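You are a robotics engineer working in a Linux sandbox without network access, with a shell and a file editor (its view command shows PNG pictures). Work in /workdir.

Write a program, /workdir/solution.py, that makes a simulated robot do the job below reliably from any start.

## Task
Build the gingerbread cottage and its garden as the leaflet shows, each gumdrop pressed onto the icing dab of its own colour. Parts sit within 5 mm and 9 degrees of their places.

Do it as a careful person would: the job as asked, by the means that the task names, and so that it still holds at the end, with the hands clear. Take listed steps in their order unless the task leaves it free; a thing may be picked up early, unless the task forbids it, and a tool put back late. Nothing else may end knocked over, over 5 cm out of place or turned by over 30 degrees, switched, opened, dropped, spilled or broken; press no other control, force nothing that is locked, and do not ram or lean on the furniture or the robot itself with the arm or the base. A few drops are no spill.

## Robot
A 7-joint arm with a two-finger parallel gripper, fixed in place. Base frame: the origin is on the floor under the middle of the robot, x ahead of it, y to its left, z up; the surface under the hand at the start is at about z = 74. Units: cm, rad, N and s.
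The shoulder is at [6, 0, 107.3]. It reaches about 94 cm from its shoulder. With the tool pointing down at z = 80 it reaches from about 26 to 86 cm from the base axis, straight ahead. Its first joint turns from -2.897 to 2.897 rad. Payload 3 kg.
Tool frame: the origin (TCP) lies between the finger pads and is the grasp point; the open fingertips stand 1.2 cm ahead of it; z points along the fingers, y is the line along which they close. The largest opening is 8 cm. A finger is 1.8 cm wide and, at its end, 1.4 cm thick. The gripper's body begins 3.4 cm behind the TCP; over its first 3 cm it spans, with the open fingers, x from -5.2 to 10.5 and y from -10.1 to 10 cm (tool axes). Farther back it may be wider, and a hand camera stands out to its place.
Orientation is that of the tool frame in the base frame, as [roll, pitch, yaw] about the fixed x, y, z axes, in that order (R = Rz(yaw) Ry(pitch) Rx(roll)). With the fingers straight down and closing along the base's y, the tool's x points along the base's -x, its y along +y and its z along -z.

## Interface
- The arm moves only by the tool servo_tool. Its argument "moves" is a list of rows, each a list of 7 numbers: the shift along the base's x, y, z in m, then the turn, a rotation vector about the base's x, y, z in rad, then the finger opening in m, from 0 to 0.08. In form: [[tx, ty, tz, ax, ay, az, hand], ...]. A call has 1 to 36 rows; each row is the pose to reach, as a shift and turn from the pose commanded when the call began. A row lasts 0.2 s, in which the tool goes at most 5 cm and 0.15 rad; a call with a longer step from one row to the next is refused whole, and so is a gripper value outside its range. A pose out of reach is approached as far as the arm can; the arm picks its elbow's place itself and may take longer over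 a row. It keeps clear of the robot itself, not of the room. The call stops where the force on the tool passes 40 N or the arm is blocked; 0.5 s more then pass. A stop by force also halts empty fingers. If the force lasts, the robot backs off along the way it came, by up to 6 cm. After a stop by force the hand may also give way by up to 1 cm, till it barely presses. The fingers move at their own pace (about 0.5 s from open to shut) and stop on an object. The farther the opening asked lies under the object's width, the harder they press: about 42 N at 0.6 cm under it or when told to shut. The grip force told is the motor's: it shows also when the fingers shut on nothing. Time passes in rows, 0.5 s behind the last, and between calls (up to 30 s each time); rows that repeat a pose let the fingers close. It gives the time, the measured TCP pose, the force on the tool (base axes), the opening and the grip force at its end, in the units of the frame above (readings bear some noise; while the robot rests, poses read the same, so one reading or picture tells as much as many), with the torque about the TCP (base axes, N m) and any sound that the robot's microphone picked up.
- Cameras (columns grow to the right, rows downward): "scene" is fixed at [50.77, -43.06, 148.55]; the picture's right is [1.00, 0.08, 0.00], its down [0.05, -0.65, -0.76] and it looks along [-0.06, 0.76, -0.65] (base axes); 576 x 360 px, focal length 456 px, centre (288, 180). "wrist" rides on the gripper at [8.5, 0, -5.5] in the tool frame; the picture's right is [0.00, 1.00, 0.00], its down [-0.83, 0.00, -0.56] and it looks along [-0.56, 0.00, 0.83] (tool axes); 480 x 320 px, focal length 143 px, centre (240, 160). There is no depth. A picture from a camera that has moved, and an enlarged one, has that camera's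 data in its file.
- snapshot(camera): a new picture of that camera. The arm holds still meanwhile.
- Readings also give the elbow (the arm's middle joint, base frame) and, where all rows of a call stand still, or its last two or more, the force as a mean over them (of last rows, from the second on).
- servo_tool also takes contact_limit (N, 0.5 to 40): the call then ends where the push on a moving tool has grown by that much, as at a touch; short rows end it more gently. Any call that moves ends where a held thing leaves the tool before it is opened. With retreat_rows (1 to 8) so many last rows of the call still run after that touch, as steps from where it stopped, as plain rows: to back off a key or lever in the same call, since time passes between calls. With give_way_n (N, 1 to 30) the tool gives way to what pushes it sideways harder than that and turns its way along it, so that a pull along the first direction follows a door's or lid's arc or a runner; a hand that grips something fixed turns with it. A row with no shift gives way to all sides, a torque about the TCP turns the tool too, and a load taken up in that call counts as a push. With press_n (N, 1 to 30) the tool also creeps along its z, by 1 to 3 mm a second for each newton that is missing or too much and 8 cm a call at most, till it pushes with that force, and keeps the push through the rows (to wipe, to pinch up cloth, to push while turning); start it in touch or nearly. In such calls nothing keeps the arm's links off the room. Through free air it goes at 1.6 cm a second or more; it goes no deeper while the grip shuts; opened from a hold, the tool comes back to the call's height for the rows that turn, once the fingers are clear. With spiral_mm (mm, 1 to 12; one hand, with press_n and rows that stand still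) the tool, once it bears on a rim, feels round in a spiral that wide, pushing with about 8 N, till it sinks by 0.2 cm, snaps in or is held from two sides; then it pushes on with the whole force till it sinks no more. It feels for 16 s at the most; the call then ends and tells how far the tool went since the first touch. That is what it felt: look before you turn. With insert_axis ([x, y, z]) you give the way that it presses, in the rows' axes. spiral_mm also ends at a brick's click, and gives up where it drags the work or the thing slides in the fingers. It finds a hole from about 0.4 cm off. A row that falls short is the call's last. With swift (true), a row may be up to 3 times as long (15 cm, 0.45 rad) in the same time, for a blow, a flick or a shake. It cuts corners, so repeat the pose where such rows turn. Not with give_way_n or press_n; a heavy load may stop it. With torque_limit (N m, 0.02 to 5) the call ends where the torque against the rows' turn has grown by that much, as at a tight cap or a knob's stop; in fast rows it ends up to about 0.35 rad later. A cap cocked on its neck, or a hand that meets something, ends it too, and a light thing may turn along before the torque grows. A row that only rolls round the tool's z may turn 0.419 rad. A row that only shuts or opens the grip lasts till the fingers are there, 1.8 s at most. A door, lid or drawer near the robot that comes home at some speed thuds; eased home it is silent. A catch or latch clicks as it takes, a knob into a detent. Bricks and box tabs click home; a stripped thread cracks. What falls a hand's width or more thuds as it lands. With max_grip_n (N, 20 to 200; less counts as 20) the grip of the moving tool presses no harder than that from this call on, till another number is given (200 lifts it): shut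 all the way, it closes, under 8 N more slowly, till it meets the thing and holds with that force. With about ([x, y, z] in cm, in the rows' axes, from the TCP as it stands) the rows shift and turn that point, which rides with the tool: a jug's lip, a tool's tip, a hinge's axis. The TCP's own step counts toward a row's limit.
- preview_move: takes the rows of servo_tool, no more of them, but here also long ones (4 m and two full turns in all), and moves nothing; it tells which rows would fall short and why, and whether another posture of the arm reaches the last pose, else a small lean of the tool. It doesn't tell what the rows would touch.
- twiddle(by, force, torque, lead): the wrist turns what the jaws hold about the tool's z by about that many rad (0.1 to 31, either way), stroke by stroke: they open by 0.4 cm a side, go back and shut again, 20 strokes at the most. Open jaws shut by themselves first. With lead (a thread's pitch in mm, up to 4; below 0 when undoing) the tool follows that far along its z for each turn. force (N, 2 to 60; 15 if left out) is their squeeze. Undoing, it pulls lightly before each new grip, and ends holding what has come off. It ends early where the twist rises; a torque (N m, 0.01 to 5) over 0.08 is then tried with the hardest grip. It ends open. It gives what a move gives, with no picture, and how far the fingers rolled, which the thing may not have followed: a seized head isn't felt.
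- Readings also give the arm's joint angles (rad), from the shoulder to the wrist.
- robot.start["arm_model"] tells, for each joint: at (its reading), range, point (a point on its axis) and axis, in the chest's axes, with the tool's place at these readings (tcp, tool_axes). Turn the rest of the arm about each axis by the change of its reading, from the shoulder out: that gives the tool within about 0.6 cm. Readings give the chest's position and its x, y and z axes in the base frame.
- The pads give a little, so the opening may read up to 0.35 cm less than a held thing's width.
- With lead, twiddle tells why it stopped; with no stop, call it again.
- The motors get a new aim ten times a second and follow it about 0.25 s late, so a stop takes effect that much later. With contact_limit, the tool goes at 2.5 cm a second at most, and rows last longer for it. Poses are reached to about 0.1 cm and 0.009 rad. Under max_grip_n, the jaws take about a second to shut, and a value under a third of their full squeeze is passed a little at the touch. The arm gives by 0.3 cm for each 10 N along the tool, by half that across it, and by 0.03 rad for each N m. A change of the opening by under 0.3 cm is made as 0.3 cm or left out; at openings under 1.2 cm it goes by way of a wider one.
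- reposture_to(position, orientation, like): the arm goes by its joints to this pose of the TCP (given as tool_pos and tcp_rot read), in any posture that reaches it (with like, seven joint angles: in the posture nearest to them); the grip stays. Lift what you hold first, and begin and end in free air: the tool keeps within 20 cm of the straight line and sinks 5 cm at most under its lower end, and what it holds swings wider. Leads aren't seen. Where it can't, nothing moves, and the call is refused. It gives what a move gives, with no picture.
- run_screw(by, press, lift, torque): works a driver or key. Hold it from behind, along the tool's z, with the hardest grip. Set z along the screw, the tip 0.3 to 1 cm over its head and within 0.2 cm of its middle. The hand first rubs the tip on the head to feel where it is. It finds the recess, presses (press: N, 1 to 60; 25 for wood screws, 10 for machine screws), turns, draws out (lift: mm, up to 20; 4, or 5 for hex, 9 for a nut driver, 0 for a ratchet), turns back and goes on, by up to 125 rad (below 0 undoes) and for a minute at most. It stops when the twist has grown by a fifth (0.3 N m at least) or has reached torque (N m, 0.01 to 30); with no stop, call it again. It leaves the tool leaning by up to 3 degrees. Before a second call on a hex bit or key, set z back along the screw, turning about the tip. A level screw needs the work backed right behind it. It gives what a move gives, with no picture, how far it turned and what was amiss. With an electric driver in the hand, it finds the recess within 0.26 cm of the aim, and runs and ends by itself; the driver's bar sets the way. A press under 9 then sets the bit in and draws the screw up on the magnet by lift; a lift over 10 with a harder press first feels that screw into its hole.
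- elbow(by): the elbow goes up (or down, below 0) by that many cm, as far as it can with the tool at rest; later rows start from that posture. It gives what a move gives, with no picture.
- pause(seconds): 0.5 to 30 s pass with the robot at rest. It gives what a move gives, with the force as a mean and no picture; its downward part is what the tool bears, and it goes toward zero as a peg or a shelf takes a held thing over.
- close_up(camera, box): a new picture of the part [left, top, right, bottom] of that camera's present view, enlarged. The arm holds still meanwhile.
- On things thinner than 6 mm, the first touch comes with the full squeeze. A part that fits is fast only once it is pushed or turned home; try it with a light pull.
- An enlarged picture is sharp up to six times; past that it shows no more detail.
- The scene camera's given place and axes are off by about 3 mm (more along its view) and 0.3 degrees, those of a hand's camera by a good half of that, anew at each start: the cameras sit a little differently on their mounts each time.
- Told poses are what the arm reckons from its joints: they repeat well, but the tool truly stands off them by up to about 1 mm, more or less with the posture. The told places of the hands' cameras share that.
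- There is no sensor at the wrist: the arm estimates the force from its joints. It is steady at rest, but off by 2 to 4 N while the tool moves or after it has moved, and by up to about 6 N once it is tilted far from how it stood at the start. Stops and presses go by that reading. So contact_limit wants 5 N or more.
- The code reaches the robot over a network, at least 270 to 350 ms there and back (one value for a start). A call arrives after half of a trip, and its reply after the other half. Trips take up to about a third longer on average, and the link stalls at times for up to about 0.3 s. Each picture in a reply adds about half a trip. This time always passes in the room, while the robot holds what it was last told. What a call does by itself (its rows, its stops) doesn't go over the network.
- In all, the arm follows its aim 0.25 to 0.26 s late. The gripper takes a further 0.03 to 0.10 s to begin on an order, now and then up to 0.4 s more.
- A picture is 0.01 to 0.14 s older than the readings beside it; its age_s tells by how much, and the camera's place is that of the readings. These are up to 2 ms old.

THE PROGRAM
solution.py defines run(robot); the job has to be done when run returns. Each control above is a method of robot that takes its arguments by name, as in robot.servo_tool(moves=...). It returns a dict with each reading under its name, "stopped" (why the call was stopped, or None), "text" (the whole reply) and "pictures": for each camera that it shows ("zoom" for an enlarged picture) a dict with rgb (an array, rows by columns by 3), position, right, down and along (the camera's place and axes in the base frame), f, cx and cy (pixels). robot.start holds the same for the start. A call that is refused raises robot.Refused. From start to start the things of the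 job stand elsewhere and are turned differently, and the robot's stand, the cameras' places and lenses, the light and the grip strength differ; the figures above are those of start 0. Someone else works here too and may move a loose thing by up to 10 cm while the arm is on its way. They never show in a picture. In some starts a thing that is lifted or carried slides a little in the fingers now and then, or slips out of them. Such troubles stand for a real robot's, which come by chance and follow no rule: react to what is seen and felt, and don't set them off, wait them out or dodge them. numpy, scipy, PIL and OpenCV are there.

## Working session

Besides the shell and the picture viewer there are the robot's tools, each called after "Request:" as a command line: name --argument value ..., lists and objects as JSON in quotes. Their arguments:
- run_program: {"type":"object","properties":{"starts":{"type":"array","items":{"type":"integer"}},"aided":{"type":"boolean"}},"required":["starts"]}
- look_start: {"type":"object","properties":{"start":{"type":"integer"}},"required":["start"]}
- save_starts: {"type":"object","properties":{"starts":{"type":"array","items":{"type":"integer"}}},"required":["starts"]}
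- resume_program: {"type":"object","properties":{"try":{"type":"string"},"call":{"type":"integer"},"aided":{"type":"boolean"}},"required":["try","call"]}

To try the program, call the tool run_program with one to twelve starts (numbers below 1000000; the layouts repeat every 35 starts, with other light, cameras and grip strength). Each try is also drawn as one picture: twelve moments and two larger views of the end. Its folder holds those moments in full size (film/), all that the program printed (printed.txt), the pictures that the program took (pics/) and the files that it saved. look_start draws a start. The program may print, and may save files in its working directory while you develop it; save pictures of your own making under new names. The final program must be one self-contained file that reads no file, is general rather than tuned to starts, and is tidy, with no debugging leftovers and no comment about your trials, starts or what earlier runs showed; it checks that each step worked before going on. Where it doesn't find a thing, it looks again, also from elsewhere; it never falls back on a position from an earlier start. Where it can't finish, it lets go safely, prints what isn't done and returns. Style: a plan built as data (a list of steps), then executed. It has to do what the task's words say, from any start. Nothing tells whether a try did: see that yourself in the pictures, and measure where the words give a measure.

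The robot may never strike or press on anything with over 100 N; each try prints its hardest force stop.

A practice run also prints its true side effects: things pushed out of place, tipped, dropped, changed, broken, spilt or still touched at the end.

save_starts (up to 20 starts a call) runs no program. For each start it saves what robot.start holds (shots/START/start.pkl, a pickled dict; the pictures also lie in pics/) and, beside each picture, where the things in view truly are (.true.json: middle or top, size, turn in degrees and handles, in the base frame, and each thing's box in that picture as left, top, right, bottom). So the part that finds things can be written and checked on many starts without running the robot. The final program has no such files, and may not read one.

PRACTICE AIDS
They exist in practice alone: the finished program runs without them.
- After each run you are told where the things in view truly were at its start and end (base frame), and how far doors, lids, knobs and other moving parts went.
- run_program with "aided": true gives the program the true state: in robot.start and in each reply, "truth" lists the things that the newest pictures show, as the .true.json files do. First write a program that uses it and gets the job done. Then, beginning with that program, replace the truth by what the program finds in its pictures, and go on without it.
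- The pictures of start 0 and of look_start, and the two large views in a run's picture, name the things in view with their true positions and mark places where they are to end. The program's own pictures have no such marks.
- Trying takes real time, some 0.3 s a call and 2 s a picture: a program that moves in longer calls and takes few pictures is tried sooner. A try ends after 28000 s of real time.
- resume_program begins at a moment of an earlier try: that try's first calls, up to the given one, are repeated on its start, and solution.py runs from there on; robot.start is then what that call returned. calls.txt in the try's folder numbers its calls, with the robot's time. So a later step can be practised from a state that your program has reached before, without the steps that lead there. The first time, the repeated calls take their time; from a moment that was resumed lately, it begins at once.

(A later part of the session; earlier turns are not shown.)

```bash
cd /workdir; cat src/f_build.py
```

```text
# ------------------------------------------------------------------ building

NUDGES = (0, 0, 0.05, -0.05, 0.1, -0.1)
GIVE = 0.03  # cm for each N on the tool


def distance(shape, A, B):
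    """How far the shape's farthest-moved point lies apart between two poses."""
    return np.linalg.norm(apply(A, shape.cloud) - apply(B, shape.cloud), axis=1).max()


def stance(thing):
    """The thing's pose once the fingers have closed on it, which stands a leaning biscuit up."""
    T = thing.T
    return T @ rot(x=-np.arctan2(T[2, 1], T[2, 2])) if thing.on_edge else T


def ways_round(thing):
    turns = GRIPS[thing.name].turns
    return [rot(z=2 * np.pi * k / turns) for k in range(turns)]


def awkwardness(tools, boxes, cloud):
    """What speaks against coming down to these poses of the hand: its lean and all that is near it."""
    tools = [shift(z=7) @ tools[0], shift(z=3) @ tools[0], *tools]
    room = np.min([clearance(T, boxes, cloud) for T in tools], 0)
    fingers, body = room[:8].min(), room[8:].min()
    return lean(tools[-1]) ** 2 + 3 * max(0, 0.5 - fingers) ** 2 + 2 * max(0, 1 - body) ** 2 + 3 * (body < 0.22) + 20 * (body < 0.1)


class Builder(Scene):
    """Carries out the steps of the plan."""

    def __init__(self, robot):
        super().__init__(robot)
        self.dragged = np.eye(4)
        self.gripped = None
        self.misses = 0

    def note(self, *a):
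        pass

    def around(self, thing, T):
        """The points of all other things near the pose T."""
        cloud = self.obstacles(thing)
        return cloud[np.linalg.norm((cloud - T[:3, 3])[:, :2], axis=1) < 24]

    def strain(self, *tools):
        """Nothing if the arm reaches these poses, and some way above them, with ease; infinite if it doesn't at all."""
        for cost, margin, rise in ((0, 0.12, 9), (2, 0.04, 3)):
            if all(self.arm.solve(T, margin) is not None for tool in tools for T in (tool, shift(z=rise) @ tool)):
                return cost
        return np.inf

    def choose(self, thing, step, failed):
        """The hold, and the ways round of the part and of its place, that suit both taking and placing it best, if any do."""
        grip = GRIPS[thing.name]
        boxes, body = hand_boxes(grip.opening), np.c_[thing.shape.low, thing.shape.high].reshape(1, 6)
        starts = [stance(thing) @ turn for turn in ways_round(thing)]
        goals = [self.board.T @ step.goal @ turn for turn in ways_round(thing)]
        ways = [step.way(thing.shape, goal) for goal in goals]
        at_start, at_goal = self.around(thing, starts[0]), self.around(thing, goals[0])
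        built = [other for other in self.others(thing) if other.carrier is self.board]
        crowding = [20 * max(0, 0.4 - min([clearance(way.entry, body, other.cloud)[0] for other in built], default=1))
                    for way in ways]
        prisms = [prism for other in built for prism in other.shape.placed(other.T)]

        def taking(k, G):
            tool = starts[k] @ G
            return awkwardness([tool], boxes, at_start) + sum(abs(tool[:3, 1] @ T[:3, 1]) > 0.9 for T in failed), [tool]

        def placing(k, G):
            entry, corner = ways[k].entry, ways[k].corner
            tools = [T @ G for T in (entry, *ways[k].descent[:2], ways[k].descent[-1])]
            cost = awkwardness(tools, boxes, at_goal) + crowding[k]
            if corner is not None:
                eye, corner = (entry @ G @ MOUNT)[:3, 3], apply(entry, [corner * 1.05])
                cost += 0.6 * any(prism.hides(eye, corner)[0] for prism in prisms + thing.shape.placed(entry))
                cost += 0.3 * (1 - unit(eye - corner[0])[2])
            return cost, tools

        def cheapest(rate, G, limit):
            found = (np.inf, 0)
            for (cost, tools), k in sorted(((rate(k, G), k) for k in range(grip.turns)), key=lambda option: option[0][0]):
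                if cost < min(limit, found[0]):
                    found = min(found, (cost + self.strain(*tools), k))
            return found

        best = (12.0, None, 0, 0)
        for cost, G in sorted(grip.holds, key=lambda hold: hold[0] + lean(hold[1]) ** 2):
            if cost + lean(G) ** 2 < best[0]:
                take, start = cheapest(taking, G, best[0] - cost)
                place, goal = cheapest(placing, G, best[0] - cost - take) if take < np.inf else (np.inf, 0)
                if cost + take + place < best[0]:
                    best = (cost + take + place, G, start, goal)
        cost, G, start, goal = best
        if G is None:
            return None
        self.note("choose", thing.name, cost, G[:3, 3], G[2, 0], G[0, 0])
        return G, ways_round(thing)[start], step.goal @ ways_round(thing)[goal]

    def better_places(self, rack):
        """Free places close to the rack's own, those first where its biscuits are easiest to get at."""
        arm, parts = self.arm, [thing for thing in self.others() if thing.carrier is rack]
        view, rest = self.camera.shoot(box_round(rack.T[:3, 3], 17)), self.obstacles(rack, *parts)
        tall, low = cKDTree(rest[rest[:, 2] > TABLE + 6, :2]), cKDTree(rest[rest[:, 2] < TABLE + 3, :2])
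        ground = rack.T[:3, 3] + np.mgrid[-19:19:0.5, -19:19:0.5, 0:1].reshape(3, -1).T
        ground = ground[view.shows(ground, self.blockers(rack) + rack.shape.placed(rack.T))]
        ground = ground[likeness(view.sample(view.project(ground)[None])[0], "table") < 0.1]

        def covered(T):
            return (np.abs(apply(inv(T), ground)[:, :2]) < rack.shape.high[:2] + 0.5).all(1)

        def free(T):
            return (covered(T) & ~covered(rack.T)).sum() < 6 and low.query(apply(T, rack.shape.cloud)[:, :2])[0].min() > 0.9

        def bother(T):
            places = apply(T, [part.local[:3, 3] for part in parts])
            return sum(max(0, arm.radius(place) - 76) ** 2 + max(0, 13 - tall.query(place[:2])[0]) ** 2 for place in places)

        places = [shift(far * np.cos(way), far * np.sin(way)) @ rack.T @ inv(self.dragged) @ rot(z=turn)
                  for far in (2.5, 4.2) for way in np.arange(16) * np.pi / 8 for turn in (0, 0.2, -0.2, 0.4, -0.4)]
        return sorted((T for T in places if all(map(free, arm.line(rack.T, T, 2.0, 0.3)))), key=bother)

    def within_reach(self, thing, step, T):
        """Whether the part could be taken and placed if its rack stood at T."""
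        rack, now = thing.carrier, thing.carrier.T
        rack.T = T
        choice = self.choose(thing, step, [])
        rack.T = now
        return choice is not None

    def make_room(self, thing, step):
        """Drags the part's rack by one of its ends, never far from where it first stood, till the hand gets at the part."""
        arm, rack = self.arm, thing.carrier
        boxes, cloud = hand_boxes(8.0), self.obstacles(rack)
        rest = self.obstacles(rack, *(other for other in self.things if other.carrier is rack))
        grips = [shift(0, y, 2.2) @ hand_down(heading, tilt)
                 for y in (7.2, 4.5, -4.5, -7.2) for heading in (np.pi / 2, -np.pi / 2) for tilt in LEANS]
        grips = sorted(((awkwardness([rack.T @ G], boxes, cloud), G) for G in grips), key=lambda grip: grip[0])
        for T in self.better_places(rack)[:30]:
            G = next((G for cost, G in grips
                      if cost + awkwardness([T @ G], boxes, rest) < 3 and not self.strain(rack.T @ G, T @ G)), None)
            if G is not None and self.within_reach(thing, step, T):
                arm.jaws(8.0)
                self.travel(shift(z=4) @ rack.T @ G)
                self.refit(rack, [self.camera.shoot(rack.cloud)], 0.5)
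                self.note("drag", (inv(rack.T) @ T)[:3, 3], rotvec(inv(rack.T) @ T), G[:3, 3], lean(G))
                if not arm.move(shift(z=2) @ rack.T @ G, rack.T @ G, step=0.6, contact_limit=8):
                    arm.jaws(7.2)
                    arm.move(T @ G, step=0.4, contact_limit=12)
                    self.dragged = self.dragged @ inv(rack.T) @ arm.aim @ inv(G)
                    rack.T = arm.aim @ inv(G)
                    arm.jaws(8.0)
                arm.move(shift(z=4) @ arm.aim, step=1.2)
                return

    def size_up(self, thing, G, overview=None):
        """Brings the open fingers above the part and measures it from there."""
        if thing.on_edge:
            self.arm.jaws(0.0)
        self.arm.jaws(GRIPS[thing.name].opening)
        self.travel(shift(z=3.5) @ stance(thing) @ G)
        view = self.camera.shoot(thing.cloud)
        if not (self.refit(thing, [view], 0.7, IN_RACK, 0.6) if thing.on_edge
                else self.refit(thing, [view], 0.6) and self.refit(thing, [overview, view], 0.4)):
            raise Trouble(f"the {thing.name} has been moved")

    def close_on(self, thing, G):
        """Lowers the fingers round the part and grips it."""
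        arm, grip, tool = self.arm, GRIPS[thing.name], stance(thing) @ G
        mouth = shift(*(thing.T @ G - tool)[:3, 3]) @ tool
        arm.move(shift(z=3) @ mouth, shift(z=2) @ mouth, step=1.5)
        if arm.move(mouth, tool, step=0.6, contact_limit=8):
            raise Trouble(f"the fingers met something beside the {thing.name}")
        self.held, self.hold, self.gripped = thing, inv(G), inv(G)
        for opening in grip.squeeze:
            arm.jaws(opening)
        self.note("gripped", arm.gap, arm.reply["finger_force"])
        if not self.has_hold() or abs(arm.gap - grip.width) > 0.05 + 0.05 * grip.width:
            self.let_go()
            raise Trouble(f"the fingers missed the {thing.name}")
        if thing.on_edge:
            off = inv(stance(thing)) @ self.camera.shoot(thing.cloud).tool @ inv(G)
            self.note("off", off[:3, 3], rotvec(off))
            self.hold = self.gripped = inv(pose(off[:3, 3] * [1, 0, 1], rotvec(off) * [0, 1, 0]) @ G)

    def take(self, thing, step, failed):
        """Finds the part, grips and lifts it. Returns its place on the board, the way round that suits the grip."""
        overview = self.locate(thing.carrier or thing)
        if thing.carrier and failed:
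            overview = self.examine(thing)
        choice = self.choose(thing, step, failed)
        if choice is None:
            if thing.carrier and thing.carrier.name == "small rack":
                self.make_room(thing, step)
            raise Trouble(f"the {thing.name} can't be reached")
        G, turn, goal = choice
        thing.T = thing.T @ turn
        self.size_up(thing, G, overview)
        failed.append(stance(thing) @ G)
        self.close_on(thing, G)
        self.arm.move(shift(z=0.5) @ self.arm.aim, shift(z=3.5) @ self.arm.aim, step=1.0)
        self.check_grip()
        return goal

    def straighten(self, thing):
        """Grips and frees a biscuit on the board if a miss has left it leaning."""
        place, choice = thing.local, self.choose(thing, thing.step, [])
        if choice is not None:
            G, turn, _ = choice
            thing.local = place @ turn
            try:
                self.size_up(thing, G)
                self.note("straighten", thing.T[2, 1])
                if abs(thing.T[2, 1]) > 0.025:
                    thing.local = place @ turn @ rot(x=thing.T[2, 1])
                    self.close_on(thing, G)
                    self.let_go()
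            finally:
                thing.local = place

    def has_hold(self):
        return self.arm.grip_force > 0.6

    def check_grip(self):
        if not self.has_hold():
            raise Trouble(f"the {self.held.name} has slipped out of the fingers")

    def let_go(self):
        self.arm.jaws(GRIPS[self.held.name].opening)
        self.held = None
        self.arm.move(shift(z=0.6) @ self.arm.aim, shift(z=4) @ self.arm.aim, step=1.2)

    def sites(self, goal, way):
        """The edges that the held biscuit has to meet: those of its slot, or of each biscuit that it locks into."""
        place, built = cKDTree(apply(goal, self.held.shape.cloud)), [other for other in self.others() if other.carrier is self.board]
        for thing in built if way.corner is None else [self.board]:
            T, colours = inv(self.board.T) @ thing.T, thing.shape.colours
            rows = thing.shape.marks @ T[:3, :3].T
            rows[:, 0] += T[:3, 3]
            near = (place.query(rows[:, 0])[0] < 1.9) & (colours != "foil")
            if near.any():
                yield Shape(self.board.shape.prisms[:1], [(colour, rows[near & (colours == colour)]) for colour in set(colours[near])])

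    def sight(self, goal, way, afresh=False):
        """Measures the board and the part in the fingers together. Returns whether the board is where it was thought to be.

        A biscuit has to meet narrow openings, so for it the edges round those have the last word.
        """
        self.check_grip()
        thing, board, seen = self.held, self.board, True
        cloud, centre = apply(self.arm.aim @ self.hold, thing.shape.cloud), (board.T @ goal)[:3, 3]
        views = [self.camera.shoot(np.r_[cloud, box_round(centre, 9 if afresh or not thing.on_edge else 3)])]
        if way.corner is not None and not afresh:
            views.append(self.camera.shoot(box_round(apply(board.T @ goal, way.corner + UP), 2)))
        if afresh or not thing.on_edge:
            seen = self.refit(board, views, 0.7 if afresh else 0.25, [0.3, 0.3, 0.03, 0.001, 0.001, 0.008])
        if seen and thing.on_edge:
            at = shift(*goal[:3, 3])
            fits = [adjust(views, site, lambda x, _: board.T @ at @ pose(x[:3], x[3] * UP) @ inv(at),
                           [0.1, 0.1, 0.02, 0.002], 0.35, self.blockers(board), blur=0.1) for site in self.sites(goal, way)]
            self.note("site", *(value for pair in fits for value in pair))
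            numbers = np.mean([numbers for numbers, share in fits if share > 0.5] or np.zeros((1, 4)), 0)
            board.T = board.T @ at @ pose(numbers[:3], numbers[3] * UP) @ inv(at)
        blockers, slid = self.blockers(thing), 0.0
        if way.corner is None:
            slid = slide(views[0], thing.shape, self.gripped, blockers)
            slack = [0.08, 0.02, 0.08, 0.004, 0.006 if thing.on_edge else 0.03, 0.004, 0.01]
        else:
            slack = [0.02, 0.02, 0.02, 0.004, 0.006, 0.004, 0.05 + 0.3 * np.sin(lean(self.arm.aim))]

        def hold(x):
            return pose(x[:3], x[3:6]) @ shift(z=slid) @ self.gripped @ shift(x[6])

        numbers, share = adjust(views, thing.shape, lambda x, view: view.tool @ hold(x), slack, 0.35, blockers)
        self.hold = hold(numbers)
        self.note("slid" if slid else "sight", seen, slid, share, numbers[:3], numbers[3:])
        return seen

    def reach_for(self, T):
        """The tool's pose that brings the held part to the pose T on the board."""
        return self.board.T @ T @ inv(self.hold)

    def hover(self, goal, way):
        """Carries the part to above its place, higher than all that is built, and makes sure of the board."""
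        tallest = max(other.cloud[:, 2].max() for other in self.others() if self.board in (other, other.carrier))
        rise = max(3, tallest + 1.5 - apply(self.board.T @ way.entry, self.held.shape.cloud)[:, 2].min())
        for _ in range(2):
            self.travel(self.reach_for(shift(z=rise) @ way.entry))
            if self.sight(goal, way, afresh=True):
                return
            self.locate(self.board)

    def peek(self, goal, way):
        """If the cottage hides the slot from the camera, draws the hand back for a look at it."""
        middle, entry = apply(self.board.T @ goal, [1.1 * UP]), self.reach_for(shift(z=way.depth + 0.5) @ goal)
        away = unit((entry - entry @ MOUNT)[:3, 3] * (1 - UP))
        prisms = [prism for other in self.others() if other.carrier is self.board for prism in other.shape.placed(other.T)]
        for back in (0, 7, 9):
            tool = shift(*back * away + 1.5 * UP) @ entry
            if not any(prism.hides((tool @ MOUNT)[:3, 3], middle)[0] for prism in prisms):
                if back and not self.strain(tool):
                    self.travel(tool)
                    self.sight(goal, way)
                return

    def line_up(self, goal, way):
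        """Brings the held part to the start of its way in."""
        for _ in range(3):
            tool = self.reach_for(way.entry)
            self.arm.move(shift(z=0.6) @ tool, step=1.5)
            self.arm.move(tool, step=0.3)
            self.sight(goal, way)
            T = inv(self.board.T) @ self.arm.aim @ self.hold
            self.note("entry", (inv(way.entry) @ T)[:3, 3], distance(self.held.shape, T, way.entry))
            if distance(self.held.shape, T, way.entry) < 0.2:
                return

    def sink(self, depth):
        """Takes note that the part hangs lower in the fingers by depth."""
        tool = self.arm.aim
        self.hold = self.gripped = inv(tool) @ shift(z=-depth) @ tool @ self.gripped

    def gauge(self, goal, way):
        """Stands the held biscuit on the icing beside its slot, which either shows or undoes a slide in the fingers."""
        arm, cloud = self.arm, self.around(self.held, self.board.T @ goal)
        self.hold = self.gripped
        tool = max((self.reach_for(goal @ shift(0, side, way.depth)) for side in (1.1, -1.1)),
                   key=lambda T: clearance(T, hand_boxes(arm.gap), cloud).min())
        arm.move(shift(z=2.2) @ tool, step=1.5)
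        arm.move(shift(z=1.1) @ tool, step=0.4)
        stop = arm.move(tool, tool, step=0.2, contact_limit=8)
        self.note("gauge", stop and "STOP", arm.tool[2, 3] - tool[2, 3], arm.force)
        self.sink(max(0, arm.tool[2, 3] - tool[2, 3] - 0.04))
        arm.move(shift(z=0.5) @ arm.aim, step=0.25)
        self.sight(goal, way)

    def seat(self, goal, way):
        """Lowers the held part into its place; a hand that ends too high has met something on the way."""
        arm = self.arm
        free, start, tools = arm.force[2], arm.aim, [self.reach_for(T) for T in (way.entry, *way.descent) for _ in range(2)]
        pace = dict(step=0.4) if way.corner is None else dict(step=0.14, swing=0.02)
        for poses in (tools, tools[-2:]):
            stop = arm.move(*poses, contact_limit=9, **pace)
            self.check_grip()
            short = arm.tool[2, 3] - tools[-1][2, 3] + GIVE * max(0, arm.force[2] - free)
            self.note("stage", stop and "STOP", short, arm.force[2] - free, (inv(tools[-1]) @ arm.tool)[:3, 3])
            if not (stop and way.play < short < 0.35):
                break
        if short > way.play:
            self.misses += 1
            self.sink(min(0, arm.tool[2, 3] - self.reach_for(shift(z=way.depth) @ goal)[2, 3]))
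            arm.move(shift(z=max(0, start[2, 3] - arm.aim[2, 3])) @ arm.aim, step=0.6)
            raise Trouble(f"the {self.held.name} doesn't go into its place")

    def inspect(self, thing, goal):
        """Makes sure that the part that has been let go sits in its place."""
        thing.carrier, thing.local = self.board, goal
        self.examine(thing)
        error = inv(goal) @ thing.local
        off, turned = np.linalg.norm(apply(error, thing.shape.middle) - thing.shape.middle), np.linalg.norm(rotvec(error))
        self.note("inspect", off, turned)
        if off > 0.38 or turned > 0.12:
            raise Trouble(f"the {thing.name} doesn't sit in its place")

    def press(self, thing):
        """Pushes on the gumdrop's top with the shut fingers, a little harder each time, until it snaps fast."""
        arm, top = self.arm, shift(*apply(thing.T, thing.shape.high[2] * UP))
        boxes, cloud, heading = hand_boxes(0.0), self.around(thing, top), arm.stance(arm.aim)[2]
        options = [(0.02 * abs(turn), top @ hand_down(heading + turn, tilt) @ shift(-0.58 * np.sign(tilt), 0, -1.2))
                   for turn in np.arange(-12, 12) * np.pi / 12 for tilt in LEANS]
        options.sort(key=lambda option: option[0] + awkwardness([shift(z=-0.2) @ option[1]], boxes, cloud))
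        tool = next((T for _, T in options if not self.strain(T)), None)
        if tool is None:
            raise Trouble(f"the {thing.name} can't be reached")
        arm.jaws(0.0)
        self.travel(shift(z=1.5) @ tool)
        arm.move(shift(z=0.3) @ tool, step=0.6)
        for depth in np.arange(0.3, 2.0, 0.15):
            stop = arm.move(shift(z=-depth) @ tool, shift(z=-depth) @ tool, step=0.15)
            self.note("press", lean(tool), depth, arm.force, arm.tool[2, 3] - tool[2, 3])
            if stop or "snap" in arm.heard or arm.force[2] > 28 or arm.tool[2, 3] < tool[2, 3] - 0.7:
                break
        arm.move(shift(z=0.5) @ tool, shift(z=4) @ tool, step=1.2)
        if "snap" not in arm.heard:
            raise Trouble(f"the {thing.name} doesn't snap on")

    def put_back(self):
        """Brings the held part down to where it came from; its rack may have been moved meanwhile."""
        arm, thing = self.arm, self.held
        if thing.carrier:
            self.locate(thing.carrier)
        self.travel(shift(z=3) @ stance(thing) @ inv(self.hold))
        view = self.camera.shoot(thing.carrier.cloud if thing.carrier else thing.cloud)
        if thing.carrier:
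            self.refit(thing.carrier, [view], 0.4, [0.1, 0.1, 0.02, 0.001, 0.001, 0.003])
        tool = stance(thing) @ inv(self.hold)
        arm.move(shift(z=1.6) @ tool, step=0.5)
        arm.move(shift(z=0.15) @ tool, step=0.3, contact_limit=8)

    def recover(self):
        """Frees the hand after trouble."""
        arm, thing = self.arm, self.held
        arm.move(shift(z=2) @ arm.aim, step=1.0)
        if thing and self.has_hold():
            self.put_back()
        if thing:
            if not thing.carrier:
                thing.T = shift(*(arm.aim[:3, 3] - thing.T[:3, 3])[:2]) @ thing.T
            self.let_go()

    def withdraw(self):
        """Lifts the hand well clear of everything."""
        arm = self.arm
        try:
            if self.held:
                self.recover()
            self.travel(shift(*arm.polar(arm.azimuth(arm.aim[:3, 3]), 50, TABLE + 34)) @ hand_down(arm.stance(arm.aim)[2]))
        except (Trouble, arm.robot.Refused) as trouble:
            print(f"The hand couldn't withdraw: {trouble}.")

    def do(self, step):
        """Carries out one step, starting it afresh after trouble."""
        thing = next(thing for thing in self.things if thing.name == step.part and thing.step is None)
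        failed, self.misses, self.arm.heard = [], 0, ""
        for attempts_left in range(5, -1, -1):
            try:
                for other in self.things:
                    if self.misses and other.name == step.onto:
                        self.straighten(other)
                goal = self.take(thing, step, failed)
                way = step.way(thing.shape, goal @ shift(y=NUDGES[self.misses]))
                self.hover(goal, way)
                if way.corner is not None:
                    self.peek(goal, way)
                    self.gauge(goal, way)
                self.line_up(goal, way)
                self.seat(goal, way)
                self.let_go()
                self.inspect(thing, goal)
                if way.press and "snap" not in self.arm.heard:
                    self.press(thing)
                if "crash" in self.arm.heard:
                    raise Trouble("something broke")
                thing.step, thing.local = step, goal
                return
            except Trouble as trouble:
                self.note("trouble", trouble)
                self.recover()
                if "crash" in self.arm.heard:
                    raise Trouble("something broke") from trouble
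                if not attempts_left:
                    raise


def run(robot):
    builder, to_do = Builder(robot), list(PLAN)
    try:
        builder.survey()
        while to_do:
            builder.do(to_do[0])
            to_do.pop(0)
    except (Trouble, robot.Refused) as trouble:
        print(f"Stopped because {trouble}. Not done: {', '.join(step.part for step in to_do)}.")
    builder.withdraw()
```

```bash
cd /workdir; cat dev/main.py dev/x_touch.py dev/g5.py dev/g6.py dev/g7.py dev/sum.py dev/mkres.py dev/ed.py
```

```text
# ---- dev hook
import pickle, traceback, copy, time as _time
_LOG=open('log.txt','w')
def _f(x):
    if isinstance(x,(np.ndarray,np.floating,float)): return str(np.round(x,3).tolist()).replace(', ',' ')
    return str(x)
class Spy:
    def __init__(s,r): s._r=r; s.start=r.start; s.Refused=r.Refused; s.n=0; s.now=r.start.get('truth',[]); s.rec=[('start',{},s.slim(r.start))]
    def slim(s,rep):
        rep=dict(rep); rep['pictures']={k:{a:b for a,b in p.items() if a!='rgb'} for k,p in rep.get('pictures',{}).items()}; return rep
    def __getattr__(s,k):
        f=getattr(s._r,k)
        def g(**kw):
            rep=f(**kw); s.n+=1; s.rec.append((k,kw,s.slim(rep)))
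            if rep.get('truth'): s.now=rep['truth']
            for l in rep['text'].split('\n'):
                if 'heard' in l: log('SOUND',l[-100:])
            if rep.get('stopped'): log('STOP',str(rep['stopped'])[:100],rep['contact_force'])
            return rep
        return g
SPY=None
def log(*a): _LOG.write(f'{SPY.n if SPY else 0} '+' '.join(_f(x) for x in a)+'\n'); _LOG.flush()
Builder.note=lambda self,*a: log(*a)
Scene.note=lambda self,*a: log(*a)
_do=Builder.do
def _do2(self,step):
    log('=== STEP',step.part,'clock',self.arm.reply['clock'])
    SPY.states[SPY.n]=(PLAN_INDEX(step),[(t.name,None if t.carrier is None else self.things.index(t.carrier),t.local) for t in self.things],self.camera.white,self.camera.amend,self.arm.aim,self.arm.opening)
    return _do(self,step)
PLAN_INDEX=lambda step:[k for k,s in enumerate(PLAN) if s is step][0]
Builder.do=_do2
_run=run
def run(robot):
    global SPY
    SPY=Spy(robot); SPY.states={}
    try: _run(SPY)
    except Exception: log('EXC',traceback.format_exc()[-900:])
    finally:
        log('END clock',SPY.rec[-1][2].get('clock')); pickle.dump((SPY.rec,SPY.states),open('rec.pkl','wb')); pickle.dump(SPY.shots,open('shots.pkl','wb'))
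_init=Builder.__init__
def _init2(self,robot):
    _init(self,robot); SPY.b=self; SPY.shots={}
Builder.__init__=_init2
_shoot=Camera.shoot
def _shoot2(self,points):
    v=_shoot(self,points); b=SPY.b
    SPY.shots[SPY.n]=([(t.name,None if t.carrier is None else b.things.index(t.carrier),t.local) for t in b.things],None if b.held is None else b.things.index(b.held),b.hold,self.white,self.amend,b.arm.aim,b.arm.gap)
    return v
Camera.shoot=_shoot2

SEQS=[[(0.6,0,20)]*5,[(0.6,0,200)]*3,[(0.6,0.15,20)]*5]
def _run(robot):
    b=Builder(robot); arm=b.arm; tr=robot.start['truth']
    arm.jaws(0.); print('shut',arm.grip_force)
    k=0
    for name,z in (('doorway gable',8.7),('window gable',8.7),('side wall',6.35),('forked',7.2),('pointed',8.2),('red gingerbread door',4.75)):
      for t in [t for t in tr if name in t['name']]:
        T=shift(*t['centre'][:2],74.8)@rot(z=np.radians(t['yaw']))
        opts=[T@shift(0,0,z)@hand_down(h,tl)@shift(z=-.3) for tl in (0,0.15,-.15,.3,-.3) for h in (0,np.pi)]
        opts=[o for o in opts if not b.strain(o)]
        if not opts or 'door' in name and 'gable' not in name: continue
        tool=opts[0]
        arm.move(shift(z=max(0,100-arm.aim[2,3]))@arm.aim); up=shift(z=100-tool[2,3])@tool
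        arm.follow(arm.arc(arm.aim,up,arm.solve(up),0)); arm.jaws(1.5); arm.move(shift(z=3.5)@tool); arm.heard=''
        print(name,end=': ')
        for n,v in enumerate(SEQS[k%3]):
            arm.jaws(0.); arm.jaws(1.5); arm.move(shift(z=2)@tool,step=1.5); arm.move(tool,step=.6)
            g0=arm.jaws(v[0]); f0=arm.grip_force
            if 'crash' in arm.heard: print('BROKE at touch',end=' '); break
            t0=arm.reply['clock']; arm.opening=v[1]; arm.follow([arm.aim],max_grip_n=v[2]); print(f"{v[1:]}:{g0:.2f}/{f0:.0f}>{arm.gap:.2f}/{arm.grip_force:.0f}/{arm.reply['clock']-t0:.1f}",end=' ')
            if 'crash' in arm.heard: print('BROKE',end=' '); break
            arm.opening=1.5; arm.follow([arm.aim],max_grip_n=200); arm.move(shift(z=3.5)@tool,step=1.5)
        print(); k+=1
        arm.opening=1.8; arm.follow([arm.aim],max_grip_n=200); arm.move(shift(z=4)@tool,step=1.5)
import sys,glob,pickle,numpy as np
for d in sorted(glob.glob('/workdir/runs/0[3-9]*')):
    try: rec,_=pickle.load(open(d+'/rec.pkl','rb'))
    except Exception: continue
    sv=[(n,kw,r) for n,(k,kw,r) in enumerate(rec) if k=='servo_tool']
    shut=[r['finger_force'] for n,kw,r in sv if kw['moves'][-1][6]==0 and r['finger_gap']<.1]
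    for i,(n,kw,r) in enumerate(sv):
        if 'crash' in r['text'] and len(kw['moves'])==1 and np.abs(kw['moves'][0][:6]).max()<1e-6:
            p=sv[i-1]
            print(d[-12:],n,'ask',round(p[1]['moves'][-1][6]*100,2),'>',round(kw['moves'][0][6]*100,2),'gap',p[2]['finger_gap'],'>',r['finger_gap'],'F',r['finger_force'],'shut',np.median(shut or [0]),'dt',round(r['clock']-p[2]['clock'],2),{k:v for k,v in kw.items() if k!='moves'})
import sys,glob,pickle,numpy as np,collections
S=collections.defaultdict(list)
for d in sorted(glob.glob('/workdir/runs/0[3-9]*')):
    try: rec,_=pickle.load(open(d+'/rec.pkl','rb'))
    except Exception: continue
    sv=[(n,kw,r) for n,(k,kw,r) in enumerate(rec) if k=='servo_tool']
    shut=[r['finger_force'] for n,kw,r in sv if kw['moves'][-1][6]==0 and r['finger_gap']<.1]
    if not shut: continue
    for i,(n,kw,r) in enumerate(sv):
        if i and len(kw['moves'])==1 and np.abs(kw['moves'][0][:6]).max()<1e-6 and 'crash' not in r['text']:
            p=sv[i-1]; a=(round(p[1]['moves'][-1][6]*100,2),round(kw['moves'][0][6]*100,2))
            if a[1]<a[0] and a[1]>0 and rec[n-1][0]=='servo_tool': S[a].append((r['finger_gap'],r['finger_force']/np.median(shut),r['clock']-p[2]['clock']))
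for a,v in sorted(S.items()):
    v=np.array(v)
    if len(v)>=8: print(a,len(v),'gap',np.percentile(v[:,0],[0,5,50,95,100]).round(2),'F/shut',np.percentile(v[:,1],[0,5,50,95,100]).round(2),'dt',np.percentile(v[:,2],[0,50,95,100]).round(1))
import sys,glob,pickle,numpy as np
for d in sorted(glob.glob(f'/workdir/runs/{sys.argv[1]}*')):
    rec,_=pickle.load(open(d+'/rec.pkl','rb')); o=d[-3:]+': '
    sv=[(n,kw,r) for n,(k,kw,r) in enumerate(rec) if k=='servo_tool']
    for i,(n,kw,r) in enumerate(sv):
        if i and len(kw['moves'])==1 and np.abs(kw['moves'][0][:6]).max()<1e-6 and .003<kw['moves'][0][6]<.0059:
            p=sv[i-1]; o+=f"{sv[i-2][2]['finger_gap']:.2f}>{p[2]['finger_gap']:.2f}>{r['finger_gap']:.2f}/{r['finger_force']:.0f}/{r['clock']-p[2]['clock']:.1f}{'X' if 'crash' in r['text'] else ''} "
    print(o)
import sys,glob,re
for d in sorted(glob.glob(f'/workdir/runs/{sys.argv[1]}*')):
    o=d.split('/')[-1]+':'; P=None
    for l in open(d+'/log.txt'):
        w=l.split()
        if len(w)<2 or not w[0].isdigit(): continue
        n=w[0]
        if w[1]=='===': o+=f' |{n} '+''.join(x[:3] for x in w[3:w.index('clock')][:1])+' '
        elif w[1]=='stage': o+=('s' if w[2]=='None' else 'S')+(f'{float(w[3]):.2f}'[1:] if float(w[3])>.15 else '')
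        elif w[1]=='entry': o+='e'
        elif w[1]=='slid': o+=f'~{float(w[3]):.1f}'
        elif w[1]=='pinch': o+='P' if float(w[2])>.52 else ''
        elif w[1]=='gauge': o+=('G' if w[2]!='None' else '')+(f'g{float(w[3]):.2f}' if abs(float(w[3]))>.1 else '')
        elif w[1]=='sight' and w[2]=='False': o+='B'
        elif w[1]=='inspect':
            if float(w[2])>.22 or float(w[3])>.06: o+=f'({float(w[2]):.2f} r{float(w[3]):.2f})'
        elif w[1]=='trouble': o+=f'<{n} '+' '.join(w[2:])[:70].replace('the ','')+'>'
        elif w[1]=='SOUND': o+=f'!' if 'snap' in l else f'<{n} {l.strip().split("SOUND")[1][-40:]}>'
        elif w[1]=='press': P=l
        elif w[1]=='STOP' and 'as much as was asked' not in l: o+=f'<{n} STOP {l.split(":")[1][:32] if ":" in l else l[:50]}>'
        elif w[1]=='EXC': o+=' EXC '+[x for x in open(d+'/log.txt').read().split('EXC')[1].split('\n') if x.strip()][-2][-80:]
        elif w[1]=='END': o+=f' END {n}'
    p=open(d+'/printed.txt').read().strip()
    print(o+('\n   PRINTED: '+p[-300:] if p else ''))
"""mkres.py RUN N [STEPS]: solution.py that resumes the plan at the step that began at call N"""
import sys,pickle,base64,glob,os
d=glob.glob(f'/workdir/runs/{sys.argv[1]}*')[0]; n=int(sys.argv[2]); steps=int(sys.argv[3]) if len(sys.argv)>3 else 99
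rec,states=pickle.load(open(d+'/rec.pkl','rb'))
assert n in states,sorted(states)
last=[x for x in rec[:n+1] if x[0]!='close_up' and 'joint angles' in x[2]][-1][2]
last={k:v for k,v in last.items() if k not in('truth','pictures')}
start={k:v for k,v in rec[0][2].items() if k!='truth'}
blob=base64.b64encode(pickle.dumps((start,last,states[n]))).decode()
open('/tmp/x_resume.py','w').write(f'''
def _run(robot):
    import base64
    start,last,state=pickle.loads(base64.b64decode("{blob}"))
    start['pictures']['wrist']['rgb']=np.zeros((320,480,3),np.uint8)
    robot.start=start; robot.rec[0]=('start',{{}},robot.slim(start))
    b=Builder(robot)
    idx,things,b.camera.white,b.camera.amend,aim,b.arm.opening=state
    for t,(nm_,c,l) in zip(b.things,things):
        t.carrier=None if c is None else b.things[c]; t.local=l; t.step=next((s for s in PLAN if s.part==t.name and np.linalg.norm((s.goal-l)[:3,3])<1),None) if t.carrier is b.board else None
    b.arm.read(last); b.arm.aim=aim
    try:
        for step in PLAN[idx:idx+{steps}]: b.do(step)
    except Trouble as t: print('Stopped',t)
    b.withdraw()
''')
os.system('/workdir/mk.sh /tmp/x_resume.py')
print(open(d+'/calls.txt').read().split('\n')[n-2:n+2])

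def edit(path,*pairs):
    path='/workdir/src/'+path; s=open(path).read()
    for a,b in zip(pairs[::2],pairs[1::2]):
        assert a in s,(path,a)
        s=s.replace(a,b,1)
    open(path,'w').write(s)
def between(path,a,b,new):
    path='/workdir/src/'+path; s=open(path).read(); i=s.index(a); j=s.index(b,i); open(path,'w').write(s[:i]+new+s[j:])
A,B,C,D,E,F='a_core.py b_shapes.py c_view.py d_scene.py e_plan.py f_build.py'.split()
```

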